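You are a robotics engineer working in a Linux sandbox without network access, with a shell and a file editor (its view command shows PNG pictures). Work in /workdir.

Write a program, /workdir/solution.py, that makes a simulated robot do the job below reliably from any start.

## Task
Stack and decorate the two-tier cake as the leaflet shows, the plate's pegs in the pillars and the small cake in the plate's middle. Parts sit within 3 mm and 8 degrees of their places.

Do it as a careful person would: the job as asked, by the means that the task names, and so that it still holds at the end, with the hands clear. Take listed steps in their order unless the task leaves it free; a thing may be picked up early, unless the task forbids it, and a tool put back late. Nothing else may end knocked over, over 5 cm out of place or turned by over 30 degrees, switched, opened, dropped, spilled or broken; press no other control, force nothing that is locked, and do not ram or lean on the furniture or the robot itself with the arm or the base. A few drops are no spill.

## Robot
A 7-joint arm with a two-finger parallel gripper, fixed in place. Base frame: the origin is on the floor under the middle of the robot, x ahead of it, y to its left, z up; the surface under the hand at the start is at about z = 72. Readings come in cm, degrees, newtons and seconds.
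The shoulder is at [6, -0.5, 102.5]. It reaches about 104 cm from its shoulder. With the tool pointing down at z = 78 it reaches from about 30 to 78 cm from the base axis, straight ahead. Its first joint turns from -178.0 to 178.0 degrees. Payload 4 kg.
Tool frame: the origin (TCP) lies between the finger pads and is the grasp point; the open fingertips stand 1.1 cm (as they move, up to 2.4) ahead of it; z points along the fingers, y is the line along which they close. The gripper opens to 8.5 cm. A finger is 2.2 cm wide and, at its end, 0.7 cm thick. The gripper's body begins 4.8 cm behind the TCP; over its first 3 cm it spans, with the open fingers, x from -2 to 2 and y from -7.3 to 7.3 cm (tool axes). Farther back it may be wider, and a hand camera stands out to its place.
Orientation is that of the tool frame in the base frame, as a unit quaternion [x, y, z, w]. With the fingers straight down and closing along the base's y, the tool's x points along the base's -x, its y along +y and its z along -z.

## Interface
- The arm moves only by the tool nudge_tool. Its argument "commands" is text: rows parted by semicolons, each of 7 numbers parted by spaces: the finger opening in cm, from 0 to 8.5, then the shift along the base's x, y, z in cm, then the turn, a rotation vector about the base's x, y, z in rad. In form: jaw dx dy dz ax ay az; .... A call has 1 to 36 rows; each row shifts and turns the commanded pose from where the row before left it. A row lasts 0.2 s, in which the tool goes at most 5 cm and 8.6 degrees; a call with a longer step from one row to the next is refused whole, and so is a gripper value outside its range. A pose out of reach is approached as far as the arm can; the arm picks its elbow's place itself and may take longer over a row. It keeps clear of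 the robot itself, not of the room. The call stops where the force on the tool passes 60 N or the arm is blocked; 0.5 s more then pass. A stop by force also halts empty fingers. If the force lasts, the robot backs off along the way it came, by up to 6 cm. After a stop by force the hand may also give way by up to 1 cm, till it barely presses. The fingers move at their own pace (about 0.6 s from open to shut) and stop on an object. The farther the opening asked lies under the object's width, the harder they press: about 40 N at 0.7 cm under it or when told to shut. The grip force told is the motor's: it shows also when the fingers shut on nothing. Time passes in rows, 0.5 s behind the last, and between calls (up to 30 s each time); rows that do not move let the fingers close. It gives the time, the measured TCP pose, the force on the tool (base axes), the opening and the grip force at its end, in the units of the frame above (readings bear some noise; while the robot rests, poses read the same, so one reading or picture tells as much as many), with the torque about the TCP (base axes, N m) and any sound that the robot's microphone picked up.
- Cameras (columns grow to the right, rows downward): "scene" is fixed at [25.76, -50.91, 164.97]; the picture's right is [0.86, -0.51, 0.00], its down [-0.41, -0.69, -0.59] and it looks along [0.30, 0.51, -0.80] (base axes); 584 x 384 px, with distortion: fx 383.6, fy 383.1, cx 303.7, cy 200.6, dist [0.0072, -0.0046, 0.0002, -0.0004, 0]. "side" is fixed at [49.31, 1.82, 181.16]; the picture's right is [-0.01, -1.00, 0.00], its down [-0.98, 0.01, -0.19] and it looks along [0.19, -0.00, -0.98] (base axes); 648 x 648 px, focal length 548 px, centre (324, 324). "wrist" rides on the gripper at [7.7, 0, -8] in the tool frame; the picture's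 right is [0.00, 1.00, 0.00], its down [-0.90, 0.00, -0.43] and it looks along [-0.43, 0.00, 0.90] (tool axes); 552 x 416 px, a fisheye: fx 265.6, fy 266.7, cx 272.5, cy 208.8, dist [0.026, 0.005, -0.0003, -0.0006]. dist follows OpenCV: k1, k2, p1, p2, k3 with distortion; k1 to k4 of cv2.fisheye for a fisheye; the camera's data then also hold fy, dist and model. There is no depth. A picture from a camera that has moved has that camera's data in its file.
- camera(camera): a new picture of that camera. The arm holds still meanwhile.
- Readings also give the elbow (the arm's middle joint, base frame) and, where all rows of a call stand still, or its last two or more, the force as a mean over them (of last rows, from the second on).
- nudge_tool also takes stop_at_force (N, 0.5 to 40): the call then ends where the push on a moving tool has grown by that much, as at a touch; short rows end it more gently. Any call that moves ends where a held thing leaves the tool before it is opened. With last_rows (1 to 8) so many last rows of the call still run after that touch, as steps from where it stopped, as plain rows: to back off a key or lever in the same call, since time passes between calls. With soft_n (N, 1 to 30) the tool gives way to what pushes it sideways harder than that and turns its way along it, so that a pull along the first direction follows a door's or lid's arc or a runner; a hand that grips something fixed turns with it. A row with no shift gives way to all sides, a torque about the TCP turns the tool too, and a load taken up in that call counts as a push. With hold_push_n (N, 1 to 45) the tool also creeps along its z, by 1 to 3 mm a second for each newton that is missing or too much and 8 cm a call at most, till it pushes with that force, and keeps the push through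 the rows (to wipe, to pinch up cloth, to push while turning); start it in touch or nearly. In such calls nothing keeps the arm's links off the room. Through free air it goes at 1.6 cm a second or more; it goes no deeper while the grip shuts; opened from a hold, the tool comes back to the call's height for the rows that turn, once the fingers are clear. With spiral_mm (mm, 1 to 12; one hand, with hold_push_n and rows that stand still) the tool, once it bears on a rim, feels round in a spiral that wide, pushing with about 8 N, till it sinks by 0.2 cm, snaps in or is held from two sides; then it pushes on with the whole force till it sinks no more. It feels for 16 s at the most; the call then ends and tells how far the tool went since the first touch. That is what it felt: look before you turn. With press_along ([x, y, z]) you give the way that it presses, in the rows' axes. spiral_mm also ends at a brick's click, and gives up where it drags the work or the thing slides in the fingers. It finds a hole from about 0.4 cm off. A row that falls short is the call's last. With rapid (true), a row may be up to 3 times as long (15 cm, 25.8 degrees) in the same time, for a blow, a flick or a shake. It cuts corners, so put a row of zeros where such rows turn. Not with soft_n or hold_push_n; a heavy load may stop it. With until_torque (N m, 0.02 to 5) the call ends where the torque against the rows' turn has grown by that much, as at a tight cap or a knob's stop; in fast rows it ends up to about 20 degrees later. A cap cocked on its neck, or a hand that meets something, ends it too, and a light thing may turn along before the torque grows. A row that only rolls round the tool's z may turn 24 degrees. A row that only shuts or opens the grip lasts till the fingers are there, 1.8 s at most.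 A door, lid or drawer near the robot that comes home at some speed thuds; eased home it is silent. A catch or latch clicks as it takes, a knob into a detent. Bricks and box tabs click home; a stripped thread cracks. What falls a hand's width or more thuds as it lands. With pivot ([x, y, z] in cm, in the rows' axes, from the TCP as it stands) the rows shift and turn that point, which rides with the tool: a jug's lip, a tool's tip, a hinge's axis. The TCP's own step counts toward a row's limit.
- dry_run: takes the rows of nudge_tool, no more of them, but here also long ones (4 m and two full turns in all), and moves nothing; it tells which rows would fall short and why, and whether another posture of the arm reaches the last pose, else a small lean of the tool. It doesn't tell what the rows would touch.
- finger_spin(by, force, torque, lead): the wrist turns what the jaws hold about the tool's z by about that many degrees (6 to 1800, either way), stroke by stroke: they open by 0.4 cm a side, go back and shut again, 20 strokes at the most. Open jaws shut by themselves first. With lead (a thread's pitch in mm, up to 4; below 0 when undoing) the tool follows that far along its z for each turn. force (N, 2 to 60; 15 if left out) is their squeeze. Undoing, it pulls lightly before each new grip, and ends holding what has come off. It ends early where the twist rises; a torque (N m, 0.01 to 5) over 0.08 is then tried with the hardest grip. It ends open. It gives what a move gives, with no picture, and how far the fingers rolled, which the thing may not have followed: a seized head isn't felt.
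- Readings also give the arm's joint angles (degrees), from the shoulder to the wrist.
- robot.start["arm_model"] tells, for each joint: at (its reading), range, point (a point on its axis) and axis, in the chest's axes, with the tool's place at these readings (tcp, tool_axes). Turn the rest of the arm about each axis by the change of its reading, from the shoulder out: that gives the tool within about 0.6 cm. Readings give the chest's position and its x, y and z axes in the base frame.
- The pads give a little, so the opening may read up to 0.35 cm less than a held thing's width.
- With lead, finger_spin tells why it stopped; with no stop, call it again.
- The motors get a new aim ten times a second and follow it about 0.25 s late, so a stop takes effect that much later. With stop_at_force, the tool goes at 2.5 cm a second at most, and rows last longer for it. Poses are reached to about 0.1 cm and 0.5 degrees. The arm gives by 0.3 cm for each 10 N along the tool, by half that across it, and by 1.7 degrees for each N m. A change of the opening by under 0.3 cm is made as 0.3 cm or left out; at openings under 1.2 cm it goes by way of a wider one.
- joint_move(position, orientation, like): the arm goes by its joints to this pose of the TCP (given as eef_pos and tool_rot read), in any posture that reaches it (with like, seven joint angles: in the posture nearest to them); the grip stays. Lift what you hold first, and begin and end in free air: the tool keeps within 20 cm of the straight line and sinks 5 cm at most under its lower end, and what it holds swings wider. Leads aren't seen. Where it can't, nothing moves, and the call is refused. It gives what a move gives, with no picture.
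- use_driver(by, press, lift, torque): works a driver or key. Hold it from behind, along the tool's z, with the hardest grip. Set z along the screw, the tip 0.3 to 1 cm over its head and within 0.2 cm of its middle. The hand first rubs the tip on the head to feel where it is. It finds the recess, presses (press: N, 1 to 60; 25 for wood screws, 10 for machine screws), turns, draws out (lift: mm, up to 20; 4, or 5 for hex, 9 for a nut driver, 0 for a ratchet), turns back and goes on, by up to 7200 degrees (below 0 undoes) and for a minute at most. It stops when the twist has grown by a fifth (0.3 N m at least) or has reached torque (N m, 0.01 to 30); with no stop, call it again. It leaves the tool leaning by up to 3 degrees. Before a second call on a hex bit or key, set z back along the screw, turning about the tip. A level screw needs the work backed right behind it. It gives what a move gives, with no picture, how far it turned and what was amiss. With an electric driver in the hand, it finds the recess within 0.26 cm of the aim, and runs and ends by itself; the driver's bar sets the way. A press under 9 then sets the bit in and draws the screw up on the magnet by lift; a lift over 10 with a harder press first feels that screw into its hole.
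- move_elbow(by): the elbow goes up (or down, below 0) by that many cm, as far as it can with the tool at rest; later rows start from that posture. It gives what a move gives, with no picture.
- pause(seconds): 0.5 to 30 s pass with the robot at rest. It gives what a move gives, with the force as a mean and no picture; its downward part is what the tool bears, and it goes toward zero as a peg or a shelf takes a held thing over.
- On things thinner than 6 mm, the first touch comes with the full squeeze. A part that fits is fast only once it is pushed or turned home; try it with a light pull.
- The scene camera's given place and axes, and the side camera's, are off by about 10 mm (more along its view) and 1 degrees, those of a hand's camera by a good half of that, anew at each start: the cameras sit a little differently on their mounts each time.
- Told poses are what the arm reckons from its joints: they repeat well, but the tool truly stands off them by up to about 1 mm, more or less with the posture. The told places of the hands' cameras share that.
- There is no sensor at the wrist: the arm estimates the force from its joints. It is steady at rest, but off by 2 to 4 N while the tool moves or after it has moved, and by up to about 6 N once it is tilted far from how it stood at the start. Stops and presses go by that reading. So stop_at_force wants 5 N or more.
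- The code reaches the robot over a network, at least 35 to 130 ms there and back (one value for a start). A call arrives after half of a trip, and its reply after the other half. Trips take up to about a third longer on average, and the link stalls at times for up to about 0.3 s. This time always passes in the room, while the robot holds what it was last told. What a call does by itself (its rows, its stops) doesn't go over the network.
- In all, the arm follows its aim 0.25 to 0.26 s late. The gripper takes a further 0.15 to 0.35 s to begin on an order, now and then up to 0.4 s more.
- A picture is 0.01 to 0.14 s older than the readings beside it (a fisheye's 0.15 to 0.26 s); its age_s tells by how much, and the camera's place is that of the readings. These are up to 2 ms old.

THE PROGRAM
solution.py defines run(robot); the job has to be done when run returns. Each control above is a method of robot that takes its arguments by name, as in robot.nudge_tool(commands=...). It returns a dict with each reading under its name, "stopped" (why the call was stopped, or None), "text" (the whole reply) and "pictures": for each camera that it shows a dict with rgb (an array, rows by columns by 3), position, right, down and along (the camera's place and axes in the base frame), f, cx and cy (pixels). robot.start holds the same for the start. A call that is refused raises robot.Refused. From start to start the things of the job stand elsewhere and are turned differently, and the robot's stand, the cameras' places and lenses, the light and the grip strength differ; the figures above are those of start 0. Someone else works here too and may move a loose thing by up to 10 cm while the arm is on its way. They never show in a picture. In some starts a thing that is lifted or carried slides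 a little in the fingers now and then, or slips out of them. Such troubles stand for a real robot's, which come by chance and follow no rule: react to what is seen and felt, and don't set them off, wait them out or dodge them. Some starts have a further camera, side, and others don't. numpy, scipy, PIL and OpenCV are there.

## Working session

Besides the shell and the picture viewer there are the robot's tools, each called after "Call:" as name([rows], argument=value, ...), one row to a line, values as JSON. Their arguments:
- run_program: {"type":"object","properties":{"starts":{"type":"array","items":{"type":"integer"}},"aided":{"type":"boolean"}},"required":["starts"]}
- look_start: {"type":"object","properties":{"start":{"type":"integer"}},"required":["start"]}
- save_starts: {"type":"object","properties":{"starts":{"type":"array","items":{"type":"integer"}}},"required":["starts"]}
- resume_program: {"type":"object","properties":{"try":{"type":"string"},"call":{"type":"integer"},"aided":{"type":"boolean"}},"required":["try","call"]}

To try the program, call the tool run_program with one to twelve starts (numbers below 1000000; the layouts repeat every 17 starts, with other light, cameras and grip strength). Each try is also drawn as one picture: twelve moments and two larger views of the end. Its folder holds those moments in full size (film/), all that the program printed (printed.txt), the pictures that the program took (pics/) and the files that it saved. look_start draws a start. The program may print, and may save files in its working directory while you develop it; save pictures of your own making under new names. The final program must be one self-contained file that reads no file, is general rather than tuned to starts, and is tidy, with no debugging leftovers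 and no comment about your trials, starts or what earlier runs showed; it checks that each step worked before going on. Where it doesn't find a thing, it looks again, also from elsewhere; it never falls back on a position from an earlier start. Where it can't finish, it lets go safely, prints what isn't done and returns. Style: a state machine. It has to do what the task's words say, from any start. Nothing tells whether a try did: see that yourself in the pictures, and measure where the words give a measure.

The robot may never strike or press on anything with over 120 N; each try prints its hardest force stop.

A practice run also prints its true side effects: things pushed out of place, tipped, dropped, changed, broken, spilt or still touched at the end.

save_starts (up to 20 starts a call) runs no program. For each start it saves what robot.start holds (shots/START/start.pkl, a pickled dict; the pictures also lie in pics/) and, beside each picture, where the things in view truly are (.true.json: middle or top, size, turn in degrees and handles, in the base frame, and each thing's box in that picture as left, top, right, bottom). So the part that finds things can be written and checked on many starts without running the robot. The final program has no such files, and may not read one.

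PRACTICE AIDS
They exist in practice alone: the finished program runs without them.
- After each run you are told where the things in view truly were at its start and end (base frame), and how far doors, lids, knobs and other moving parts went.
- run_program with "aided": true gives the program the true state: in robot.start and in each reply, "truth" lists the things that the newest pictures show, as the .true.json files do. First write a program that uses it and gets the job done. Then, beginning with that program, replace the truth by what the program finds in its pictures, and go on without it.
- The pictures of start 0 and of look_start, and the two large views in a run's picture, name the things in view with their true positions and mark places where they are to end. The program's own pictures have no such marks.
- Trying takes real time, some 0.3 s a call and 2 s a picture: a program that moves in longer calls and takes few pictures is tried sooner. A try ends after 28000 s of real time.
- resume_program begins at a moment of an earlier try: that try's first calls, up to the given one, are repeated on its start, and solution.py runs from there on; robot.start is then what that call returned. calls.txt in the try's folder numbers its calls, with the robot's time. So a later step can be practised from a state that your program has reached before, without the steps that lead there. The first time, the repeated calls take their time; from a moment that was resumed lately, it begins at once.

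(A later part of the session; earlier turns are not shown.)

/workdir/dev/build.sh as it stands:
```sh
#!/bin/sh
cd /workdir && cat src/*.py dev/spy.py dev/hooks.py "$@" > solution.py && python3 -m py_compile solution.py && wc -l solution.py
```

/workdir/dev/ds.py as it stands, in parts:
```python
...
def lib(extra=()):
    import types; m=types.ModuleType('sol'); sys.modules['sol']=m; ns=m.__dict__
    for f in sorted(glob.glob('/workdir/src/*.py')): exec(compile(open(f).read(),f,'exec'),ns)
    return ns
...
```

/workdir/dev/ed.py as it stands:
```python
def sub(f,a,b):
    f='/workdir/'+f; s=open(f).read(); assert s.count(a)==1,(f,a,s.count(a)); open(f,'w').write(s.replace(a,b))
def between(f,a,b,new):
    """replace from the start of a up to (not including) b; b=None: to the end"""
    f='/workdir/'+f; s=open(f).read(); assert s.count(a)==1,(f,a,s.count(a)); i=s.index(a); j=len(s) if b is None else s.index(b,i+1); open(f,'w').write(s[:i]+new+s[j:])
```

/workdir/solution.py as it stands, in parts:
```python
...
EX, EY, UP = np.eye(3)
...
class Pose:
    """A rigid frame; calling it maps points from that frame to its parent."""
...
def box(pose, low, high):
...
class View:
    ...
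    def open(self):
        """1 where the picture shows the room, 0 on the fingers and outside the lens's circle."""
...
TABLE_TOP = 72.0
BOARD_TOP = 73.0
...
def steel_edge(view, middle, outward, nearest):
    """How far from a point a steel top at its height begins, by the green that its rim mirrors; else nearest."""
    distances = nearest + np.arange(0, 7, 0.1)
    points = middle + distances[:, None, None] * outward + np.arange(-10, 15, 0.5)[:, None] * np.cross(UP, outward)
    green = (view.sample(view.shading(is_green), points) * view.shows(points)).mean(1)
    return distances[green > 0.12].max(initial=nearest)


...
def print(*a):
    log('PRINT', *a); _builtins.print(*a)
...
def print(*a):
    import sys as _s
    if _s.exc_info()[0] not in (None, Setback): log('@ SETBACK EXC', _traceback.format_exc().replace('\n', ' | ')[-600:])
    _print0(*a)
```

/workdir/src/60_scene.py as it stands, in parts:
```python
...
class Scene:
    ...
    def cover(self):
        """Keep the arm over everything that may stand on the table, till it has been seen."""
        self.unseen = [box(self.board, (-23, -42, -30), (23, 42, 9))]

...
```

```bash
cd /workdir && cat src/55_search.py src/58_calibration.py; sed -n 30,48p src/60_scene.py
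```

```text
# ---------------------------------------------------------------------- finding parts

class Search:
    """Finds parts on the table in a few views; what has been found is blanked out of them."""
    STEP = 0.15

    def __init__(self, views, board):
        self.views, self.board = views, board
        self.unexplained = [view.open.copy() for view in views]
        self.taken = []

    def blank(self, kind, pose):
        self.taken += kind.solids(pose)
        for view, mask in zip(self.views, self.unexplained):
            mask *= 1 - silhouette(view, kind, pose)

    def evidence(self, colour, points):
        """From 1 where every view shows the colour at a point to -1 where none does; 0 where none sees it."""
        shown, weights = [], []
        for view, mask in zip(self.views, self.unexplained):
            pixels = view.project(points)
            shown.append(sample(view.shading(colour), pixels))
            if colour in (is_pale, is_gold):        # the steel table beside the board looks like these
                sights = points - view.pose.p
                behind = points + sights * (BOARD_TOP - points[..., 2:]) / sights[..., 2:]
                shown[-1] = np.minimum(shown[-1], 1 - 0.4 * ramp(overhang(self.board, behind), 0, 1))
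            weights.append((sample(mask, pixels) > 0.99) * norm(points - view.pose.p) ** -4)
        shown, weights = np.array(shown), np.array(weights)
        mean = (shown * weights).sum(0) / (weights.sum(0) + 1e-15)
        least = np.where(weights > 0.15 * weights.max(0), shown, 1).min(0)
        return np.where(weights.any(0), mean + least - 1, 0).astype(np.float32)

    def _stencil(self, kind, pose, height):
        """Weights that favour the part's colour inside its plan at a height and another colour around it."""
        pieces = [piece for piece in map(pose, kind.pieces) if piece[:, 2].max() > height - 0.5]
        half = int((np.abs(np.vstack(pieces)[:, :2]).max() + 1.2) / self.STEP)
        plan = np.zeros((2 * half + 1,) * 2, np.uint8)
        for piece in pieces:
            corners = 16 * (piece[:, 1::-1] / self.STEP + half)
            cv2.fillConvexPoly(plan, cv2.convexHull(corners.astype(np.int32)), 1, shift=4)
        away = cv2.distanceTransform(1 - plan, cv2.DIST_L2, 3) * self.STEP
        around = (away > 0.15) & (away < 0.9)
        return (plan / plan.sum() - 0.6 * around / around.sum()).astype(np.float32)

    def _on_table(self, kind, tilt, middle, widest):
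        """Likely poses of such a part resting so on the board or the table, from the best match down."""
        points = grid(self.board.moved(widest * UP), *(BOARD_HALF + 10), self.STEP)
        evidence = self.evidence(kind.colour, points)
        if kind.size < 9:
            wide = cv2.morphologyEx(evidence, cv2.MORPH_OPEN, np.ones((int(5 / self.STEP),) * 2, np.uint8))
            evidence -= np.maximum(wide, 0)
        allowed = overhang(self.board, points) < 6
        found = []
        for yaw in np.arange(0, 360, 10) if tilt else np.linspace(0, kind.period, 4 if kind.period else 1, False):
            stencil = self._stencil(kind, kind.resting(middle * UP, yaw, tilt), widest)
            score = np.where(allowed, cv2.filter2D(evidence, -1, stencil, borderType=cv2.BORDER_CONSTANT), -2)
            for _ in range(2):
                best = np.unravel_index(score.argmax(), score.shape)
                place = points[best] + (middle - widest) * UP
                found.append((score[best], kind.resting(place, azimuth_of(self.board.x) + yaw, tilt)))
                cv2.circle(score, (int(best[1]), int(best[0])), int(3 / self.STEP), -2, -1)
        found.sort(key=lambda guess: -guess[0])
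        poses = []
        for score, pose in found:
            if score > max(0.35, found[0][0] - 0.45) and len(poses) < 12 and not any(
                    norm(pose.p - other.p) < 2.5 and norm(pose.turn_to(other)) < 0.2 for other in poses):
                poses.append(pose)
        return poses + [other for pose in poses for other in self._off_board(kind, pose)]

    def _off_board(self, kind, pose):
        """How a part at the board's edge may stand instead: on the table, or tipped over the edge."""
        middle = kind.middle(pose)
        if overhang(self.board, middle) < -1.2:
            return []
        outward = max((sign * axis for axis in (self.board.x, self.board.y) for sign in (1, -1)),
                      key=lambda way: overhang(self.board, middle + way))
        eye = min((view.pose.p for view in self.views), key=lambda eye: norm(eye - middle))
        sight = (middle - eye) / abs(middle[2] - eye[2])
        return [pose.moved(sight * (BOARD_TOP - TABLE_TOP)), pose.turned(spin(np.cross(UP, outward), 10), middle)]

    def _in_holders(self, kind):
        """Poses of such a part in those holders over which its colour shows."""
        poses = []
        for holder in kind.holders:
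            pose = self.board * Pose(HOLDER_PLACES[holder] + 0.2 * UP)
            probes = pose(circle(0.85, 7.9, 12) if kind is PILLAR else circle(0.1, 6.0, 4))
            shown = [view.sample(view.shading(kind.colour), probes).mean()
                     for view in nearest_views(self.views, probes[0], 3)]
            if shown and np.mean(shown) > 0.5:
                poses += [pose * yawed(yaw) for yaw in range(0, int(kind.period) or 1, 20)]
        return poses

    def find(self, kind):
        """The pose of the most convincing part of this kind that is left, or None."""
        best, best_merit = None, 0.62
        for guess in self._in_holders(kind) + [pose for rest in kind.rests for pose in self._on_table(kind, *rest)]:
            views = nearest_views(self.views, kind.middle(guess), 3)
            if views:
                pose, shares = settle(kind, guess, views)
                rise = abs(kind.middle(pose)[2] - kind.middle(guess)[2])
                merit = (shares.max() + shares.mean()) / 2 - 0.1 * max(rise - 0.3, 0)
                if merit > best_merit and all(solid(kind.middle(pose)) > 0.3 for solid in self.taken):
                    best, best_merit = pose, merit
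        if best:
            self.blank(kind, best)
        return best


def nearest_views(views, point, count):
    """The nearest of the views that show a point from above."""
    views = [view for view in views if view.shows(point) and angle_between(view.pose.p - point, UP) < 58]
    return sorted(views, key=lambda view: norm(view.pose.p - point))[:count]


def settle(kind, guess, views):
    """Fit a part that rests on something."""
    lying = guess.z[2] < 0.8
    roll = 0.001 if not kind.period else 5 if lying and kind is HEART else 20
    return fit(kind, guess, views, np.array([0.5, 0.5, 0.5, 3, 12 if lying else 3, roll]), guess.R)


def laid_flat(kind, pose, views):
    """The pose refitted as the part rests on the flat board, where the views agree to that."""
    middle, tilt = kind.middle(pose), angle_between(pose.z, UP)
    for rest, height, _ in kind.rests:
        if abs(tilt - rest) < 6 and abs(middle[2] - BOARD_TOP - height) < 0.45:
            R = spin(np.cross(UP, pose.z), rest - tilt) @ pose.R
            if kind is HEART and rest:
                R = axes(R[:, 2], np.cross(UP, pose.z) * (np.cross(UP, pose.z) @ pose.x))
            flat = Pose(level(middle) + (BOARD_TOP + height) * UP - R[:, 2] * kind.height / 2, R)
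            flat, shares = fit(kind, flat, views, np.array([0.3, 0.3, 0.001, 0.001, 0.001, 5]), reaches=(4, 2.5))
            if shares.mean() > fit(kind, pose, views, np.full(6, 0.001), reaches=(2.5,))[1].mean() - 0.2:
                return flat
    return pose


def overhang(board, points):
    """How far points lie outside the board's edge; below 0 on the board."""
    return (np.abs(board.inverse()(points)[..., :2]) - BOARD_HALF).max(-1)


def find_board(view):
    """The board's rough pose in an overview, or None."""
    best, merit, size = None, 0.15, tuple(int(4 * half + 1) for half in BOARD_HALF[::-1])
    for yaw in range(-12, 13, 2):
        points = grid(upright((57, -5, BOARD_TOP), yaw), 40, 60, 0.5)
        evidence = (view.shows(points) * (view.sample(view.shading(is_green), points) - 0.3)).astype(np.float32)
        score = cv2.blur(evidence, size, borderType=cv2.BORDER_CONSTANT)
        if score.max() > merit:
            best, merit = upright(points[np.unravel_index(score.argmax(), score.shape)], yaw), score.max()
    return best


def fit_board(board, views):
    """Refine the board's pose on its edges."""
    points, outward = [], []
    for axis, sign in itertools.product((0, 1), (-1, 1)):
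        for along in np.arange(2 - BOARD_HALF[1 - axis], BOARD_HALF[1 - axis] - 1, 1.0):
            outward.append(sign * np.eye(3)[axis])
            points.append(outward[-1] * BOARD_HALF[axis] + along * np.eye(3)[1 - axis])
    points, outward = np.array(points), np.array(outward)
    slopes = np.column_stack([outward[:, :2], np.cross(points, outward)[:, 2]])
    for reach in (2.5, 1.0, 0.5):
        offsets = np.arange(-reach, reach + 0.01, 0.05)
        rows, misses = [], []
        for view in views:
            lines = board(points[:, None] + offsets[:, None] * outward[:, None])
            green = view.sample(view.shading(is_green), lines)
            inside = ((board(points) - view.pose.p) * (outward @ board.R.T)).sum(1) > 0
            good = inside & view.shows(lines).all(1) & (green[:, :3].min(1) > 0.8) & (green[:, -3:].max(1) < 0.2)
            rows.append(slopes[good])
            misses.append(green[good].sum(1) * 0.05 - reach)
        rows, misses = np.vstack(rows), np.concatenate(misses)
        if len(rows) > 20:
            x, y, turn = least_squares(lambda c: np.append(rows @ c - misses, 0.1 * c), np.zeros(3),
                                       loss='cauchy', f_scale=0.15 * reach).x
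            board = board * upright((x, y, 0), math.degrees(turn))
    return board


def steel_edge(view, middle, outward, nearest):
    """How far from a point a steel top at its height begins, by the green that its rim mirrors; else nearest."""
    distances = nearest + np.arange(0, 7, 0.1)
    points = middle + distances[:, None, None] * outward + np.arange(-10, 15, 0.5)[:, None] * np.cross(UP, outward)
    green = (view.sample(view.shading(is_green), points) * view.shows(points)).mean(1)
    return distances[green > 0.12].max(initial=nearest)


# ---------------------------------------------------------------------- holes as landmarks

def hole_sightings(view, guess):
    """The large cake's top, and its holes (number, pixel), where a view shows their pattern near a guess."""
    dots = dark_dots(view, guess.p, 8.5)
    for centre in dots[norm(dots - guess.p) < 3.3]:
        ring = dots[np.abs(norm(dots - centre) - norm(HOLES[1])) < 0.9] - centre
        if len(ring) >= 2:
            yaw = np.degrees(np.angle(np.exp(4j * np.arctan2(ring[:, 1], ring[:, 0])).sum())) / 4 - 45
            top = upright(centre, azimuth_of(guess.x) + wrap(yaw - azimuth_of(guess.x), 90))
            apart = norm(top(HOLES)[:, None] - dots)
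            return top, [(hole, view.project(dots[row.argmin()])) for hole, row in enumerate(apart) if row.min() < 1]
    return None, []


def calibrate(camera, views, top):
    """Find how the camera sits on the hand from the large cake's holes in several views; gives the cake's top."""
    sightings = []
    for view in views:
        seen, holes = hole_sightings(view, top)
        if seen:
            top = seen
            numbers, pixels = zip(*holes)
            sightings.append((view, HOLES[list(numbers)], np.array(pixels)))
    if len(sightings) < 5:
        raise Setback('the holes of the large cake are not seen')

    def placed(unknowns):
        camera.correction = Pose(unknowns[:3], Rotation.from_rotvec(unknowns[3:6]).as_matrix())
        return upright(top.p + unknowns[6:9], azimuth_of(top.x) + unknowns[9])

    def misses(unknowns):
        cake, arm_errors = placed(unknowns), unknowns[10:].reshape(-1, 3)
        errors = [(view.project(cake(holes) + error) - pixels).ravel() / 0.15
                  for (view, holes, pixels), error in zip(sightings, arm_errors)]
        return np.concatenate([*errors, arm_errors.ravel() / 0.04, [(cake.p[2] - BOARD_TOP - LARGE_HEIGHT) / 0.1]])

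    rough = least_squares(misses, np.zeros(10 + 3 * len(sightings)))
    fine = least_squares(misses, rough.x, loss='cauchy', f_scale=2.5)
    if np.percentile(np.abs(fine.fun), 85) > 3:
        camera.correction = Pose()
        raise Setback('the views of the large cake do not agree')
    camera.doubt = 0.25
    return placed(fine.x)


def ring_turn(views, top):
    """By how many degrees the ring of holes, in the large cake or in its pillars, is turned from a pose of its top."""
    spokes = np.vstack([top.inverse()(dark_dots(view, top.p + rise * UP, 7))
                        for view in views for rise in (0, PILLAR.height - SPIGOT)])
    turns = [wrap(azimuth_of(spoke) - 45, 90) for spoke in spokes if abs(norm(level(spoke)) - norm(HOLES[1])) < 0.4]
    return np.median(turns) if len(turns) > 2 else 0.0


def dot_offsets(view, points, within, marks=dark_dots):
    """For level points, how far off each the mark next to it is seen; NaN where none shows in full."""
    middle = points.mean(0)
    dots = marks(view, middle, np.abs(points - middle).max() + within + 2)
    offsets = np.full(points.shape, np.nan)
    for number, point in enumerate(points):
        near = dots[norm(dots - point) < within]
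        if len(near) == 1:
            rim = near[0] + circle(0.75, count=16)
            shade = view.sample(view.rgb[..., 0], rim)
            if view.shows(rim).all() and shade.min() > 0.62 * np.median(shade):
                offsets[number] = near[0] - point
    return offsets


def hole_offset(view, cake, within):
    """How far off a pose the small cake is seen, by the hole in its top; None if that is not seen."""
    for marks in (pink_rings, dark_dots):       # glare may wash the rim out
        offset = dot_offsets(view, cake([(SMALL.height + 0.1) * UP]), within, marks)[0]
        if not np.isnan(offset[0]):
            return offset
    return None
    def set_board(self, board):
        self.board = board
        self.holders = [Part(HOLDER, board * Pose(place), True) for place in HOLDER_PLACES]

    def furnish(self, view):
        """The board lies on a table with a post at its far right, a laden bench behind it and a cart at its right."""
        bench = steel_edge(view, self.board.p + 15.5 * UP, EX, 19.7) - 0.3
        cart = steel_edge(view, self.board.p + 14.3 * UP, -EY, 39.8) - 0.2
        self.furniture = [box(Pose(self.board.p), *corners) for corners in (
            ((-23, -42, -30), (23, 42, TABLE_TOP - BOARD_TOP)),
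            ((bench, -60, -30), (80, 60, 16)), ((25, -60, -30), (80, 60, 33)), ((30, -60, -30), (80, 60, 200)),
            ((20.3, -44, -30), (30, -34, 200)), ((18, -48, 44), (30, -28, 200)),
            ((-40, -90, -30), (40, -cart - 0.8, 14)), ((-40, -90, 10.5), (40, -cart, 14.7)),
            ((-40, -90, -30), (40, -cart - 3, 19)))]

    def cover(self):
        """Keep the arm over everything that may stand on the table, till it has been seen."""
        self.unseen = [box(self.board, (-23, -42, -30), (23, 42, 9))]
```

```bash
cd /workdir && python3 - <<'E'
import sys; sys.path.insert(0,'dev')
from ed import *
s=open('src/60_scene.py').read()
a=s.index('        bench = steel_edge('); b=s.index('    def cover(self):')
s=s[:a]+'''        behind = steel_edge(view, self.board.p + 15.5 * UP, EX, 19.7) - 0.3
        right = 0.2 - steel_edge(view, self.board.p + 14.3 * UP, -EY, 39.8)
        table = [((-23, -42, -30), (23, 42, TABLE_TOP - BOARD_TOP))]
        post = [((20.3, -44, -30), (30, -34, 200)), ((18, -48, 44), (30, -28, 200))]
        bench = [((behind, -60, -30), (80, 60, 16)), ((25, -60, -30), (80, 60, 33)), ((30, -60, -30), (80, 60, 200))]
        cart = [((-40, -90, -30), (40, right - 0.8, 14)), ((-40, -90, 10.5), (40, right, 14.7)),
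                ((-40, -90, -30), (40, right - 3, 19))]
        self.furniture = [box(Pose(self.board.p), *corners) for corners in table + post + bench + cart]

'''+s[b:]
open('src/60_scene.py','w').write(s)
import glob
for f in glob.glob('src/*.py'):
    t=open(f).read().rstrip('\n')+'\n'; open(f,'w').write(t)
E
cat > dev/final.sh <<'E'
#!/bin/sh
cd /workdir && cat src/*.py > solution.py && python3 -m py_compile solution.py && wc -l solution.py && awk 'length>120' solution.py | wc -l && md5sum solution.py
E
sh dev/final.sh; grep -n -i -E "open\(|pickle|truth|debug|start [0-9]|print\(" solution.py; python3 - <<'E'
import re
print(re.findall(r'\n{4,}',open('/workdir/solution.py').read()))
E
```

```text
2362 solution.py
0
c91905bf4608cd76120c0b37a059df0c  solution.py
524:    def open(self):
2246:                print(f'Setback: {trouble}.')
2311:            print(f'Setback: the {self.part.kind.name} does not sit in its place.')
2339:                print(f'Setback: {trouble}.')
2341:        print('Not done: ' + ', '.join(left) + '.' if left else 'The cake is stacked and decorated.')
2349:    def _lower_and_open(self):
[]
```

Call:
run_program(starts=[100,101,102,103,104,105,106,107,108,109], aided=false)

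```text
start 100: the program ran to its end; ended at 1257 s after 881 calls; force stops 0; side effects: none; picture: runs/045_start100/film.png
truly, at the start (base frame, cm): large iced cake middle [57.5, 2.5, 76.8], turned -90.0 degrees; cake pillar middle [68.0, 28.1, 74.1], turned 20.0 degrees; cake pillar middle [68.4, 36.5, 74.1], turned -85.0 degrees; cake pillar middle [62.4, 22.6, 74.1], turned -66.0 degrees; cake pillar middle [61.8, 31.9, 74.1], turned -77.0 degrees; sugar rose middle [56.5, -34.2, 74.3], turned -107.0 degrees; separator plate middle [44.4, 29.5, 73.7], turned -132.0 degrees; small iced cake middle [48.2, -24.8, 75.6], turned -7.0 degrees; sugar wreath middle [63.8, -22.4, 73.6], turned -126.0 degrees; heart topper middle [69.1, -30.5, 73.7], turned -88.0 degrees; green prep board middle [59.0, 2.5, 73.6], turned -90.0 degrees
truly, at the end (base frame, cm): large iced cake middle [57.7, 2.8, 76.8], turned -90.0 degrees; cake pillar middle [54.3, -0.7, 82.7], turned -82.0 degrees; cake pillar middle [54.3, 6.1, 82.7], turned 173.0 degrees; cake pillar middle [61.1, -0.6, 82.7], turned 123.0 degrees; cake pillar middle [61.1, 6.2, 82.7], turned 27.0 degrees; sugar rose middle [57.7, 2.8, 81.0], turned -80.0 degrees; separator plate middle [57.7, 2.8, 86.4], turned -180.0 degrees; small iced cake middle [57.8, 2.8, 89.8], turned -7.0 degrees; sugar wreath middle [57.8, 2.9, 93.1], turned -114.0 degrees; heart topper middle [57.8, 2.9, 94.2], turned 179.0 degrees; green prep board middle [59.2, 2.8, 73.6], turned -90.0 degrees
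truly, parts that move: pasta roller crank turns from 0 (shut) to 360 (open) degrees: -0 at the start, -0 to -0 on the way, -0 at the end; cooking apple basket slides from 0 (shut) to 250 (open) mm: 0 at the start, 0 to 0 on the way, 0 at the end; pasta roller front roll turns from 0 (shut) to 360 (open) degrees: 0 at the start, 0 to 0 on the way, 0 at the end; pasta roller back roll turns from 0 (shut) to 360 (open) degrees: -0 at the start, -0 to -0 on the way, -0 at the end
Setback: the pillar has slid in the fingers.
Setback: the pillar has slid in the fingers.
Setback: the arm stopped on its way (the held thing left the tool; the commanded pose is now the measured one).
The cake is stacked and decorated.

start 101: the program ran to its end; ended at 1217 s after 854 calls; force stops 0; side effects: cake upper broken; picture: runs/045_start101/film.png
truly, at the start (base frame, cm): large iced cake middle [50.8, -10.6, 76.8], turned -91.0 degrees; cake pillar middle [51.4, 14.4, 74.1], turned 147.0 degrees; cake pillar middle [53.6, 22.8, 74.0], turned 175.0 degrees; cake pillar middle [59.2, 11.0, 74.1], turned 125.0 degrees; cake pillar middle [57.8, 22.2, 74.1], turned -8.0 degrees; sugar rose middle [58.3, -25.3, 75.3], turned 58.0 degrees; separator plate middle [39.8, 9.4, 73.7], turned 83.0 degrees; small iced cake middle [46.4, -39.4, 75.6], turned -55.0 degrees; sugar wreath middle [62.6, -43.8, 73.6], turned -52.0 degrees; heart topper middle [50.2, -29.7, 73.7], turned -92.0 degrees; green prep board middle [52.3, -10.6, 73.6], turned -91.0 degrees
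truly, at the end (base frame, cm): large iced cake middle [50.9, -10.4, 76.8], turned -91.0 degrees; cake pillar middle [54.2, -13.9, 82.7], turned 111.0 degrees; cake pillar middle [54.3, -7.1, 82.7], turned 26.0 degrees; cake pillar middle [47.6, -7.0, 82.7], turned 49.0 degrees; cake pillar middle [47.4, -13.8, 82.7], turned 141.0 degrees; sugar rose middle [50.9, -10.4, 81.0], turned 55.0 degrees; separator plate middle [50.9, -10.5, 86.4], turned 89.0 degrees; small iced cake middle [50.9, -10.5, 89.8], turned -57.0 degrees; sugar wreath middle [51.0, -10.5, 93.1], turned -35.0 degrees; heart topper middle [50.9, -10.5, 94.2], turned -1.0 degrees; green prep board middle [52.4, -10.4, 73.6], turned -91.0 degrees
truly, parts that move: pasta roller crank turns from 0 (shut) to 360 (open) degrees: -0 at the start, -0 to -0 on the way, -0 at the end; pasta roller front roll turns from 0 (shut) to 360 (open) degrees: 0 at the start, 0 to 0 on the way, 0 at the end; pasta roller back roll turns from 0 (shut) to 360 (open) degrees: -0 at the start, -0 to -0 on the way, -0 at the end; cooking apple basket slides from 0 (shut) to 250 (open) mm: 0 at the start, 0 to 0 on the way, 0 at the end
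The cake is stacked and decorated.

start 102: the program ran to its end; ended at 2172 s after 1583 calls; force stops 0; side effects: none; picture: runs/045_start102/film.png
truly, at the start (base frame, cm): large iced cake middle [72.5, -3.7, 76.8], turned -4.0 degrees; cake pillar middle [70.9, 10.8, 74.1], turned 157.0 degrees; cake pillar middle [68.9, 21.9, 74.1], turned -133.0 degrees; cake pillar middle [57.8, -6.9, 74.1], turned -88.0 degrees; cake pillar middle [52.1, -4.7, 74.1], turned 131.0 degrees; sugar rose middle [59.0, -26.9, 75.3], turned 50.0 degrees; separator plate middle [50.0, 21.4, 73.7], turned -135.0 degrees; small iced cake middle [58.4, -39.6, 75.6], turned -118.0 degrees; sugar wreath middle [73.0, -36.6, 73.6], turned 149.0 degrees; heart topper middle [52.2, -19.8, 73.7], turned 122.0 degrees
truly, at the end (base frame, cm): large iced cake middle [72.6, -3.7, 76.8], turned -4.0 degrees; cake pillar middle [75.7, -7.3, 82.7], turned 163.0 degrees; cake pillar middle [76.2, -0.6, 82.7], turned 48.0 degrees; cake pillar middle [69.4, 0.0, 82.7], turned 51.0 degrees; cake pillar middle [68.9, -6.8, 82.7], turned 77.0 degrees; sugar rose middle [72.5, -3.7, 81.0], turned 9.0 degrees; separator plate middle [72.5, -3.6, 86.4], turned 176.0 degrees; small iced cake middle [72.5, -3.7, 89.8], turned -124.0 degrees; sugar wreath middle [72.5, -3.7, 93.1], turned 155.0 degrees; heart topper middle [52.0, -19.8, 74.2], turned 95.0 degrees; two-tier cake leaflet middle [95.7, 3.1, 100.5], turned -93.0 degrees; green prep board middle [64.4, -3.0, 73.6], turned -90.0 degrees; pasta roller crank middle [95.3, -29.5, 92.8], turned to -0.0 degrees (shut 0.0, open 360.0)
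truly, parts that move: pasta roller crank turns from 0 (shut) to 360 (open) degrees: -0 at the start, -0 to -0 on the way, -0 at the end; pasta roller front roll turns from 0 (shut) to 360 (open) degrees: 0 at the start, 0 to 0 on the way, 0 at the end; pasta roller back roll turns from 0 (shut) to 360 (open) degrees: -0 at the start, -0 to -0 on the way, -0 at the end; cooking apple basket slides from 0 (shut) to 250 (open) mm: 0 at the start, 0 to 0 on the way, 0 at the end
Setback: the pillar has slid in the fingers.
Setback: the wreath has slid in the fingers.
Setback: the heart has slid in the fingers.
Setback: the arm stopped on its way (the held thing left the tool; the commanded pose is now the measured one).
Setback: no heart is seen.
Setback: no heart is seen.
Setback: no heart is seen.
Setback: no heart is seen.
Setback: no heart is seen.
Setback: no heart is seen.
Setback: no heart is seen.
Setback: no heart is seen.
Setback: no heart is seen.
Setback: no heart is seen.
Setback: no heart is seen.
Setback: no heart is seen.
Setback: no heart is seen.
Not done: heart, centring the small cake.

start 103: the program ran to its end; ended at 1125 s after 826 calls; force stops 0; side effects: none; picture: runs/045_start103/film.png
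truly, at the start (base frame, cm): large iced cake middle [51.5, -5.3, 76.8], turned -92.0 degrees; cake pillar middle [59.1, 10.1, 74.1], turned 160.0 degrees; cake pillar middle [60.4, 19.4, 74.1], turned -151.0 degrees; cake pillar middle [56.8, 26.9, 74.1], turned 176.0 degrees; cake pillar middle [54.4, -21.0, 74.1], turned -43.0 degrees; sugar rose middle [45.2, -21.1, 75.3], turned 22.0 degrees; separator plate middle [43.4, 15.4, 73.7], turned -165.0 degrees; small iced cake middle [39.9, -37.9, 75.6], turned 95.0 degrees; sugar wreath middle [58.4, -35.8, 73.6], turned -177.0 degrees; heart topper middle [59.9, -23.0, 73.7], turned 75.0 degrees
truly, at the end (base frame, cm): large iced cake middle [51.6, -5.2, 76.8], turned -92.0 degrees; cake pillar middle [54.8, -8.7, 82.7], turned 111.0 degrees; cake pillar middle [48.1, -8.5, 82.7], turned 99.0 degrees; cake pillar middle [55.1, -1.9, 82.7], turned 21.0 degrees; cake pillar middle [48.3, -1.7, 82.7], turned 13.0 degrees; sugar rose middle [51.6, -5.2, 81.0], turned 44.0 degrees; separator plate middle [51.6, -5.2, 86.4], turned 178.0 degrees; small iced cake middle [51.7, -5.3, 89.8], turned 101.0 degrees; sugar wreath middle [51.6, -5.3, 93.1], turned 179.0 degrees; heart topper middle [51.7, -5.3, 94.2], turned -1.0 degrees; green prep board middle [53.0, -5.2, 73.6], turned -92.0 degrees
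truly, parts that move: pasta roller crank turns from 0 (shut) to 360 (open) degrees: -0 at the start, -0 to -0 on the way, -0 at the end; pasta roller front roll turns from 0 (shut) to 360 (open) degrees: 0 at the start, 0 to 0 on the way, 0 at the end; pasta roller back roll turns from 0 (shut) to 360 (open) degrees: -0 at the start, -0 to -0 on the way, -0 at the end; cooking apple basket slides from 0 (shut) to 250 (open) mm: 0 at the start, 0 to 0 on the way, 0 at the end
Setback: the plate has slid in the fingers.
The cake is stacked and decorated.

start 104: the program ran to its end; ended at 1859 s after 1351 calls; force stops 0; side effects: cake upper is still touched; picture: runs/045_start104/film.png
truly, at the start (base frame, cm): large iced cake middle [45.3, 1.2, 76.8], turned -89.0 degrees; cake pillar middle [52.5, 29.5, 74.1], turned -90.0 degrees; cake pillar middle [51.0, 18.2, 74.1], turned -61.0 degrees; cake pillar middle [55.2, 14.4, 74.1], turned -158.0 degrees; cake pillar middle [48.8, 14.3, 74.1], turned 121.0 degrees; sugar rose middle [31.4, 8.6, 75.3], turned 9.0 degrees; separator plate middle [35.2, 26.9, 73.7], turned 101.0 degrees; small iced cake middle [45.7, -26.5, 75.6], turned -171.0 degrees; sugar wreath middle [57.7, -26.4, 73.6], turned 110.0 degrees; heart topper middle [51.4, -12.9, 73.7], turned 56.0 degrees; green prep board middle [46.8, 1.2, 73.6], turned -89.0 degrees; two-tier cake leaflet middle [84.5, 10.3, 100.7], turned -96.0 degrees
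truly, at the end (base frame, cm): large iced cake middle [45.3, 1.6, 76.8], turned -89.0 degrees; cake pillar middle [48.6, 5.0, 82.7], turned 23.0 degrees; cake pillar middle [41.9, 5.0, 82.7], turned -21.0 degrees; cake pillar middle [42.0, -1.8, 82.7], turned 114.0 degrees; cake pillar middle [48.7, -1.7, 82.7], turned 112.0 degrees; sugar rose middle [45.3, 1.6, 81.0], turned -15.0 degrees; separator plate middle [45.3, 1.7, 86.4], turned 90.0 degrees; small iced cake middle [43.1, 5.4, 106.1], turned 44.0 degrees; sugar wreath middle [57.7, -26.1, 73.6], turned 110.0 degrees; heart topper middle [51.4, -12.5, 73.7], turned 56.0 degrees; green prep board middle [46.8, 1.7, 73.6], turned -89.0 degrees; two-tier cake leaflet middle [84.5, 10.3, 100.7], turned -96.0 degrees
truly, parts that move: pasta roller crank turns from 0 (shut) to 360 (open) degrees: -0 at the start, -0 to -0 on the way, -0 at the end; pasta roller back roll turns from 0 (shut) to 360 (open) degrees: -0 at the start, -0 to -0 on the way, -0 at the end; cooking apple basket slides from 0 (shut) to 250 (open) mm: 0 at the start, 0 to 0 on the way, 0 at the end
Setback: the small cake is not seen between the fingers.
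Setback: no small cake is seen.
Setback: no small cake is seen.
Setback: no small cake is seen.
Setback: no small cake is seen.
Setback: no small cake is seen.
Setback: no small cake is seen.
Setback: no small cake is seen.
Setback: no small cake is seen.
Setback: no small cake is seen.
Setback: no small cake is seen.
Setback: no small cake is seen.
Setback: no small cake is seen.
Setback: no small cake is seen.
Setback: no small cake is seen.
Not done: small cake, wreath, heart.

start 105: the program ran to its end; ended at 1132 s after 802 calls; force stops 0; side effects: none; picture: runs/045_start105/film.png
truly, at the start (base frame, cm): large iced cake middle [52.5, -7.5, 76.8], turned -90.0 degrees; cake pillar middle [54.0, 8.6, 74.1], turned 124.0 degrees; cake pillar middle [48.1, 26.2, 74.1], turned -73.0 degrees; cake pillar middle [59.2, 17.5, 74.1], turned 61.0 degrees; cake pillar middle [54.7, 23.9, 74.1], turned -147.0 degrees; sugar rose middle [59.6, -42.9, 75.3], turned -32.0 degrees; separator plate middle [41.3, 14.0, 73.7], turned -81.0 degrees; small iced cake middle [43.9, -30.3, 75.6], turned -41.0 degrees; sugar wreath middle [63.6, -30.2, 73.6], turned -69.0 degrees; heart topper middle [55.4, -24.4, 73.7], turned -14.0 degrees
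truly, at the end (base frame, cm): large iced cake middle [52.8, -7.2, 76.8], turned -90.0 degrees; cake pillar middle [56.2, -10.6, 82.7], turned 157.0 degrees; cake pillar middle [49.4, -3.8, 82.7], turned 8.0 degrees; cake pillar middle [49.4, -10.6, 82.7], turned 7.0 degrees; cake pillar middle [56.2, -3.8, 82.7], turned 24.0 degrees; sugar rose middle [52.8, -7.2, 81.0], turned -50.0 degrees; separator plate middle [52.7, -7.1, 86.4], turned -90.0 degrees; small iced cake middle [52.7, -7.1, 89.8], turned -32.0 degrees; sugar wreath middle [52.7, -7.0, 93.1], turned -41.0 degrees; heart topper middle [52.7, -7.1, 94.2], turned 0.0 degrees; two-tier cake leaflet middle [89.3, 2.0, 100.6], turned -91.0 degrees; green prep board middle [54.3, -7.2, 73.6], turned -90.0 degrees
truly, parts that move: pasta roller crank turns from 0 (shut) to 360 (open) degrees: -0 at the start, -0 to -0 on the way, -0 at the end; cooking apple basket slides from 0 (shut) to 250 (open) mm: 0 at the start, 0 to 0 on the way, 0 at the end; pasta roller front roll turns from 0 (shut) to 360 (open) degrees: 0 at the start, 0 to 0 on the way, 0 at the end; pasta roller back roll turns from 0 (shut) to 360 (open) degrees: -0 at the start, -0 to -0 on the way, -0 at the end
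The cake is stacked and decorated.

start 106: the program ran to its end; ended at 1175 s after 799 calls; force stops 0; side effects: none; picture: runs/045_start106/film.png
truly, at the start (base frame, cm): large iced cake middle [64.9, 2.2, 76.8], turned 95.0 degrees; cake pillar middle [64.6, 15.9, 74.1], turned 74.0 degrees; cake pillar middle [67.9, 21.6, 74.1], turned -25.0 degrees; cake pillar middle [71.6, 21.5, 77.2], turned -89.0 degrees; cake pillar middle [47.2, 0.9, 74.1], turned 178.0 degrees; sugar rose middle [52.0, -12.4, 75.3], turned -89.0 degrees; separator plate middle [54.7, 31.0, 73.7], turned 114.0 degrees; small iced cake middle [52.6, -24.1, 75.6], turned 60.0 degrees; sugar wreath middle [70.8, -32.1, 73.6], turned 119.0 degrees; heart topper middle [68.9, -13.0, 73.7], turned 39.0 degrees
truly, at the end (base frame, cm): large iced cake middle [65.0, 2.3, 76.8], turned 95.0 degrees; cake pillar middle [61.3, 5.4, 82.7], turned 89.0 degrees; cake pillar middle [61.8, -1.4, 82.7], turned 102.0 degrees; cake pillar middle [68.1, 6.0, 82.7], turned -117.0 degrees; cake pillar middle [68.6, -0.8, 82.7], turned 161.0 degrees; sugar rose middle [65.0, 2.3, 81.0], turned -88.0 degrees; separator plate middle [64.9, 2.3, 86.4], turned 95.0 degrees; small iced cake middle [64.9, 2.4, 89.8], turned 55.0 degrees; sugar wreath middle [65.0, 2.3, 93.1], turned 143.0 degrees; heart topper middle [64.9, 2.4, 94.2], turned 4.0 degrees; two-tier cake leaflet middle [98.0, 13.4, 100.6], turned -88.0 degrees; green prep board middle [62.5, 2.0, 73.6], turned -89.0 degrees
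truly, parts that move: pasta roller crank turns from 0 (shut) to 360 (open) degrees: -0 at the start, -0 to -0 on the way, -0 at the end; pasta roller front roll turns from 0 (shut) to 360 (open) degrees: 0 at the start, 0 to 0 on the way, 0 at the end; pasta roller back roll turns from 0 (shut) to 360 (open) degrees: -0 at the start, -0 to -0 on the way, -0 at the end; cooking apple basket slides from 0 (shut) to 250 (open) mm: 0 at the start, 0 to 0 on the way, 0 at the end
The cake is stacked and decorated.

start 107: the program ran to its end; ended at 1154 s after 803 calls; force stops 0; side effects: none; picture: runs/045_start107/film.png
truly, at the start (base frame, cm): large iced cake middle [59.2, -6.0, 76.8], turned 175.0 degrees; cake pillar middle [76.7, -8.9, 74.1], turned -99.0 degrees; cake pillar middle [74.1, 25.0, 74.1], turned 15.0 degrees; cake pillar middle [78.1, -2.3, 74.1], turned -122.0 degrees; cake pillar middle [62.9, -17.4, 74.1], turned 128.0 degrees; sugar rose middle [68.9, -37.2, 75.3], turned 10.0 degrees; separator plate middle [57.4, 16.3, 73.7], turned -136.0 degrees; small iced cake middle [55.5, -32.7, 75.6], turned -154.0 degrees; sugar wreath middle [76.3, -36.3, 73.6], turned -56.0 degrees; heart topper middle [75.1, -23.0, 73.7], turned -115.0 degrees; sugared doughnut middle [67.8, -61.9, 88.8]
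truly, at the end (base frame, cm): large iced cake middle [59.4, -5.9, 76.8], turned 175.0 degrees; cake pillar middle [55.6, -9.0, 82.7], turned 13.0 degrees; cake pillar middle [63.0, -2.9, 82.7], turned 61.0 degrees; cake pillar middle [62.4, -9.6, 82.7], turned 107.0 degrees; cake pillar middle [56.3, -2.2, 82.7], turned -147.0 degrees; sugar rose middle [59.4, -5.9, 81.0], turned 121.0 degrees; separator plate middle [59.3, -6.0, 86.4], turned 175.0 degrees; small iced cake middle [59.2, -6.1, 89.8], turned -154.0 degrees; sugar wreath middle [59.3, -6.0, 93.1], turned -62.0 degrees; heart topper middle [59.2, -6.1, 94.2], turned 175.0 degrees
truly, parts that move: pasta roller crank turns from 0 (shut) to 360 (open) degrees: -0 at the start, -0 to -0 on the way, -0 at the end; cooking apple basket slides from 0 (shut) to 250 (open) mm: 0 at the start, 0 to 0 on the way, 0 at the end; pasta roller back roll turns from 0 (shut) to 360 (open) degrees: -0 at the start, -0 to -0 on the way, -0 at the end; pasta roller front roll turns from 0 (shut) to 360 (open) degrees: 0 at the start, 0 to 0 on the way, 0 at the end
The cake is stacked and decorated.

start 108: the program ran to its end; ended at 2099 s after 1383 calls; force stops 0; side effects: cake heart on the floor; picture: runs/045_start108/film.png
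truly, at the start (base frame, cm): large iced cake middle [46.6, -14.3, 76.8], turned -90.0 degrees; cake pillar middle [54.7, 18.7, 74.1], turned 115.0 degrees; cake pillar middle [59.0, 14.6, 74.1], turned -73.0 degrees; cake pillar middle [54.7, 3.5, 74.1], turned -25.0 degrees; cake pillar middle [55.4, -0.9, 74.1], turned -57.0 degrees; sugar rose middle [47.7, -29.3, 75.5], turned -90.0 degrees; separator plate middle [42.9, 10.3, 73.7], turned -170.0 degrees; small iced cake middle [41.4, -43.4, 75.6], turned -104.0 degrees; sugar wreath middle [55.5, -32.1, 73.6], turned 90.0 degrees; heart topper middle [41.2, -32.8, 73.7], turned 141.0 degrees; green prep board middle [48.1, -14.3, 73.6], turned -90.0 degrees; two-tier cake leaflet middle [83.2, -5.0, 100.6], turned -96.0 degrees
truly, at the end (base frame, cm): large iced cake middle [46.7, -14.2, 76.8], turned -89.0 degrees; cake pillar middle [43.3, -10.8, 82.7], turned 38.0 degrees; cake pillar middle [43.4, -17.6, 82.7], turned -8.0 degrees; cake pillar middle [50.1, -17.5, 82.7], turned 155.0 degrees; cake pillar middle [50.1, -10.8, 82.7], turned 18.0 degrees; sugar rose middle [46.7, -14.1, 81.0], turned -93.0 degrees; separator plate middle [46.8, -14.2, 86.4], turned -179.0 degrees; small iced cake middle [46.8, -14.2, 89.8], turned -111.0 degrees; sugar wreath middle [46.7, -14.3, 93.1], turned 147.0 degrees; heart topper middle [-6.3, 15.8, 5.8], turned -4.0 degrees; green prep board middle [48.2, -14.2, 73.6], turned -90.0 degrees; two-tier cake leaflet middle [83.2, -5.0, 100.6], turned -96.0 degrees
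truly, parts that move: pasta roller crank turns from 0 (shut) to 360 (open) degrees: -0 at the start, -0 to -0 on the way, -0 at the end; pasta roller front roll turns from 0 (shut) to 360 (open) degrees: 0 at the start, 0 to 0 on the way, 0 at the end; pasta roller back roll turns from 0 (shut) to 360 (open) degrees: -0 at the start, -0 to -0 on the way, -0 at the end; cooking apple basket slides from 0 (shut) to 250 (open) mm: 0 at the start, 0 to 0 on the way, 0 at the end
Setback: the pillar has slid in the fingers.
Setback: the heart misses its hole.
Setback: the heart has slid in the fingers.
Setback: the heart has slid in the fingers.
Setback: the heart has slid in the fingers.
Setback: the heart misses its hole.
Setback: the heart has slid in the fingers.
Setback: the heart has slid in the fingers.
Setback: the heart misses its hole.
Setback: the heart misses its hole.
Setback: the heart has slid in the fingers.
Setback: the arm stopped on its way (the held thing left the tool; the commanded pose is now the measured one).
Setback: no heart is seen.
Setback: no heart is seen.
Not done: heart, centring the small cake.

start 109: the program ran to its end; ended at 1241 s after 902 calls; force stops 0; side effects: none; picture: runs/045_start109/film.png
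truly, at the start (base frame, cm): large iced cake middle [59.8, 1.4, 76.8], turned -91.0 degrees; cake pillar middle [67.8, 22.7, 74.1], turned 5.0 degrees; cake pillar middle [63.5, 26.3, 74.1], turned -2.0 degrees; cake pillar middle [62.7, 33.8, 74.1], turned -55.0 degrees; cake pillar middle [69.3, 30.8, 74.1], turned 55.0 degrees; sugar rose middle [55.7, -34.4, 75.3], turned 80.0 degrees; separator plate middle [49.4, 26.7, 73.7], turned -75.0 degrees; small iced cake middle [52.9, -16.7, 75.6], turned 3.0 degrees; sugar wreath middle [70.0, -29.4, 73.6], turned 87.0 degrees; heart topper middle [66.6, -14.4, 73.7], turned 37.0 degrees
truly, at the end (base frame, cm): large iced cake middle [60.0, 1.4, 76.8], turned -91.0 degrees; cake pillar middle [56.6, 4.8, 82.7], turned 67.0 degrees; cake pillar middle [63.4, 4.8, 82.7], turned 48.0 degrees; cake pillar middle [63.3, -2.0, 82.7], turned 112.0 degrees; cake pillar middle [56.5, -1.9, 82.7], turned 157.0 degrees; sugar rose middle [60.0, 1.4, 81.0], turned 100.0 degrees; separator plate middle [59.9, 1.4, 86.4], turned -91.0 degrees; small iced cake middle [60.0, 1.4, 89.8], turned 4.0 degrees; sugar wreath middle [60.0, 1.4, 93.1], turned 55.0 degrees; heart topper middle [60.0, 1.4, 94.2], turned 179.0 degrees; green prep board middle [61.5, 1.4, 73.6], turned -90.0 degrees
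truly, parts that move: pasta roller crank turns from 0 (shut) to 360 (open) degrees: -0 at the start, -0 to -0 on the way, -0 at the end; cooking apple basket slides from 0 (shut) to 250 (open) mm: 0 at the start, 0 to 0 on the way, 0 at the end; pasta roller front roll turns from 0 (shut) to 360 (open) degrees: 0 at the start, 0 to 0 on the way, 0 at the end; pasta roller back roll turns from 0 (shut) to 360 (open) degrees: -0 at the start, -0 to -0 on the way, -0 at the end
Setback: the wreath is not where it was.
The cake is stacked and decorated.
```

```bash
cd /workdir; ls runs/045_start101 runs/045_start101/pics | head -20; grep -n "" runs/045_start101/calls.txt | sed -n 1,5p | cut -c1-300; cat dev/spy.py; cat dev/hooks.py; cat dev/res.sh dev/lg.sh
```

```text
runs/045_start101:
calls.txt
film
film.png
pics
printed.txt
solution.py

runs/045_start101/pics:
000_scene.json
000_scene.png
000_side.json
000_side.png
000_wrist.json
000_wrist.png
005_wrist.json
005_wrist.png
010_wrist.json
010_wrist.png
014_wrist.json
1:1 7.5 s joint_move
2:2 8.3 s nudge_tool
3:3 9.3 s pause
4:4 9.4 s camera
5:5 11.7 s joint_move


# ---- development recorder
import pickle as _pickle, traceback as _traceback, time as _time, builtins as _builtins
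np.set_printoptions(precision=2, suppress=True, linewidth=200)
_LOG = []
def log(*a):
    _LOG.append(' '.join(str(x) for x in a))
def print(*a):
    log('PRINT', *a); _builtins.print(*a)
def _pack(reply):
    r = {k: v for k, v in reply.items() if k not in ('text', 'pictures')}
    r['pictures'] = {n: {**p, 'rgb': cv2.imencode('.png', p['rgb'])[1]} for n, p in (reply.get('pictures') or {}).items()}
    return r
class _Spy:
    def __init__(s, robot):
        s._r = robot; s.start = robot.start; s.Refused = robot.Refused
        s.trace = [('start', {}, _pack(robot.start))]; s.truth = robot.start.get('truth'); s.npic = 0; s.notes = []
    def __getattr__(s, name):
        def call(**kw):
            if len(s.trace) > 4000: raise RuntimeError('call budget')
            try:
                reply = getattr(s._r, name)(**kw)
            except s.Refused as e:
                s.trace.append((name, kw, str(e))); log(f'  #{len(s.trace)-1} {name} REFUSED {e}'); raise
            s.trace.append((name, kw, _pack(reply)))
            n = len(s.trace) - 1
            if name == 'camera':
                s.truth = reply.get('truth'); log(f'  #{n} camera {s.npic}'); s.npic += 1
            elif name != 'pause':
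                log(f'  #{n} {name[:5]} t={reply["t"]} p={reply["eef_pos"]} gap={reply["finger_gap"]}/{reply["gripper_force"]} F={reply["contact_force"]}', reply['stopped'] or '')
            return reply
        return call
_run = run
def run(robot):
    spy = _SPY[0] = _Spy(robot); t0 = _time.process_time()
    try:
        _run(spy)
    except Exception:
        log(_traceback.format_exc()); _builtins.print(_traceback.format_exc()[-600:])
    finally:
        log('cpu', _time.process_time() - t0, 'calls', len(spy.trace), 'pics', spy.npic)
        open('log.txt', 'w').write('\n'.join(_LOG) + '\n')
        _pickle.dump(spy.trace, open('trace.pkl', 'wb')); _pickle.dump(spy.notes, open('notes.pkl', 'wb'))


# ---- development hooks
_TN = {'pillar': 'cake pillar', 'heart': 'heart topper', 'rose': 'sugar rose', 'wreath': 'sugar wreath', 'small cake': 'small iced cake', 'separator plate': 'separator plate', 'large cake': 'large iced cake'}
_SPY = [None]
def _err(kind, pose):
    T = [t for t in (_SPY[0].truth or []) if t['name'] == _TN.get(kind.name)]
    m = kind.middle(pose); s = f'at {m} tilt {angle_between(pose.z, UP):.0f}'
    if T:
        t = min(T, key=lambda t: norm(t['centre'] - m)); s += f" err {m - t['centre']} true tilt {t['tilt']} yaw {t['yaw']}"
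    return s
def _hook(cls, name, after=None, before=None):
    if not hasattr(cls, name): return
    f = getattr(cls, name)
    def g(self, *a, **k):
        if before: before(self, *a, **k)
        r = f(self, *a, **k)
        if after: after(self, r, *a, **k)
        return r
    setattr(cls, name, g)
_fit = fit; _QUIET = [0]; _FITS = []
def fit(kind, guess, views, *a, **k):
    pose, shares = _fit(kind, guess, views, *a, **k)
    if not _QUIET[0] and kind is not HOLDER:
        kind is DISC or log(f'@   fit {kind.name} pics {[getattr(v, "n", None) for v in views]} shares {shares} moved {kind.middle(pose) - kind.middle(guess)} turn {np.degrees(norm(guess.turn_to(pose))):.1f}', _err(kind, pose))
        _SPY[0].notes.append(('fit', kind.name, [v.n for v in views], (guess.p, guess.R), (pose.p, pose.R), shares))
    return pose, shares
_laid_flat = laid_flat
def laid_flat(kind, pose, views):
    _QUIET[0] += 1; p = _laid_flat(kind, pose, views); _QUIET[0] -= 1; p is pose and log('@     NOT flat', _err(kind, p)); return p
_dot_offsets = dot_offsets
def dot_offsets(view, points, within, *a):
    o = _dot_offsets(view, points, within, *a); a or log(f'@   dots pic {view.n} z {points[0][2]:.1f}', str(o[:, :2].round(2).tolist()).replace('[nan, nan]', '-')); return o
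_calibrate = calibrate
def calibrate(camera, views, top):
    t = _calibrate(camera, views, top); c = camera.correction
    _SPY[0].notes.append(('cal', c.p, c.R)); log('@ calibrated', c.p, np.degrees(Pose().turn_to(c)), _err(LARGE, t.moved(-LARGE_HEIGHT * UP)), 'yaw %.1f z %.2f' % (azimuth_of(t.x), t.p[2])); return t
_hook(Camera, 'look', after=lambda s, v: setattr(v, 'n', _SPY[0].npic - 1))
_hook(Search, 'find', before=lambda s, k: _QUIET.__setitem__(0, 1), after=lambda s, r, k: (_QUIET.__setitem__(0, 0), log('@   found', k.name, r and _err(k, r))))
for _n in ('survey', 'search', 'take', 'measure', 'put', 'park', 'release', 'check', 'centre', 'recover', 'finish'):
    _hook(Job, _n, before=lambda s, _n=_n: log('@ ==', _n, s.part and s.part.kind.name, s.part and s.part.middle, f'call {len(_SPY[0].trace)} pic {_SPY[0].npic}'))
_hook(Pincher, 'plan', after=lambda s, r, p, seats: log('@   plan', p.kind.name, p.middle, bool(seats), r and (r.grip.height, r.grip.slant, r.opening, round(r.cost, 2))))
_CR = []
_hook(Arm, 'creep', before=lambda s, goals, point, *a: _CR.__setitem__(slice(None), [list(goals), point, []]), after=lambda s, r, *a: log('@   creep left %.2f' % r, ' '.join(_CR[2]), s.force, s.stopped and s.stopped[:30]))
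_hook(Arm, 'glide_to_best', after=lambda s, r, t, c, *a: log('@   glide', r, r is not None and round(c[r], 2), s.pose.p, 'z', s.pose.z, 'x', s.pose.x, 'q', np.degrees(s.q).round()))
_hook(CakeFork, '_see', after=lambda s, r, p, *a: log('@   see ahead %.2f gap %.2f/%.1f' % (r, s.arm.gap, s.arm.squeeze), s.arm.force, _err(SMALL, p.pose)))
_hook(Handler, '_holding', after=lambda s, r, p, h: log('@   hold', p.kind.name, h(p.kind.height / 2 * UP), 'z', h.z, 'x', h.x, _err(p.kind, s.arm.pose * h), 'my yaw %.1f' % azimuth_of((s.arm.pose * h).x)))
_drift = drift
def drift(*a):
    r = _drift(*a); log('@   drift %.1f' % r); return r
def _at_stop(s, r, view, px):
    if px == 7: log('@   in hand', _err(s.scene.held.kind, s.arm.pose * s.hold), 'seat', s.scene.seats(s.scene.held.kind)[0].p)
_hook(Pincher, '_has_shifted', after=_at_stop)
_hook(Pincher, '_fit_hold', before=lambda s, v: _QUIET.__setitem__(0, 1), after=lambda s, r, v: (_QUIET.__setitem__(0, 0), r and fit(s.scene.held.kind, v.tool * r, [v], np.full(6, 1e-4), reaches=(2.5,))))
_hook(Arm, 'pinch', after=lambda s, r, *a: (r or s.robot.camera(camera='wrist'), log('@   pinch', r, s.gap, s.squeeze, s.pose.p, s.force, r or _SPY[0].npic - 1)))
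_hook(Arm, 'feel', after=lambda s, r, goal, *a, **k: _CR and _CR[0] and _CR[2].append('(%d,%d,%d)' % tuple(np.round(100 * (s.pose(_CR[1]) - _CR[0].pop(0)(_CR[1]))))))
_setback = Setback.__init__
Setback.__init__ = lambda s, *a: (_setback(s, *a), log('@ SETBACK', *a))[0]

def _snap(job):
    sc = job.scene; n = sum(not isinstance(t[2], str) for t in _SPY[0].trace) - 1 + _BASE[0]
    _SPY[0].notes.append(('state', n, (sc.board.p, sc.board.R), [(p.kind.name, p.pose.p, p.pose.R, p.placed) for p in sc.parts], (job.eyes.camera.correction.p, job.eyes.camera.correction.R), job.eyes.camera.gain, job.centred))
    log('@ == choose at', n)
_BASE = [0]
_hook(Job, 'choose', before=_snap)
_hook(Eyes, 'measure_top_tier', after=lambda s, r: log('@   top tier miss', r[:2], _err(SMALL, s.scene.placed(SMALL)[0].pose), [(w.pose.p - s.scene.placed(SMALL)[0].pose.p)[:2] for w in s.scene.placed(WREATH)]))
_hook(CakeFork, '_push', before=lambda s, g, a: log('@   push to', g, round(a)))
_hook(CakeFork, '_stroke', before=lambda s, g: log('@   stroke', round(norm(g), 2)))
_hook(PlateTongs, '_fit_discs', after=lambda s, r, v, *a: log('@   disc', v.n, len(r), r and _err(PLATE, r[0]), r and (v.tool.inverse() * r[0])(UP) - s.hold(UP)))
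_hook(Eyes, 'find_on_tower', before=lambda s, k: _QUIET.__setitem__(0, 1), after=lambda s, r, k: (_QUIET.__setitem__(0, 0), log('@   on tower', k.name, r and _err(k, r.pose))))
_sinking = sinking
def sinking(*a):
    r = _sinking(*a); log('@   sinking %.2f' % r, [(t['name'][:5], t['centre']) for t in _SPY[0].truth or [] if t['name'] in ('sugar wreath', 'heart topper')]); return r
_recover = Job.recover
def _recover2(self):
    import sys as _s
    return _recover(self)
_print0 = print
def print(*a):
    import sys as _s
    if _s.exc_info()[0] not in (None, Setback): log('@ SETBACK EXC', _traceback.format_exc().replace('\n', ' | ')[-600:])
    _print0(*a)
#!/bin/sh
# usage: res.sh run call
cd /workdir && echo "_resume('$1', $2)" > /tmp/res_args.py && sh dev/build.sh dev/resume.py /tmp/res_args.py
#!/bin/sh
# usage: lg.sh run [from-pattern] [lines] [grep -v pattern]
sed -n "/${2:-calibrated}/,\$p" /workdir/runs/$1/log.txt | grep -v '^  #\|found\|^    \|^  File\|^PRINT' | grep -v "${4:-XXXX}" | sed 's/np.float64//; s/the commanded pose.*//; s/true tilt/T/; s/separator //; s/small cake/small/; s/\[ */[/g; s/ *\]/]/g; s/  */ /g' | cut -c3-170 | head -${3:-200}
```

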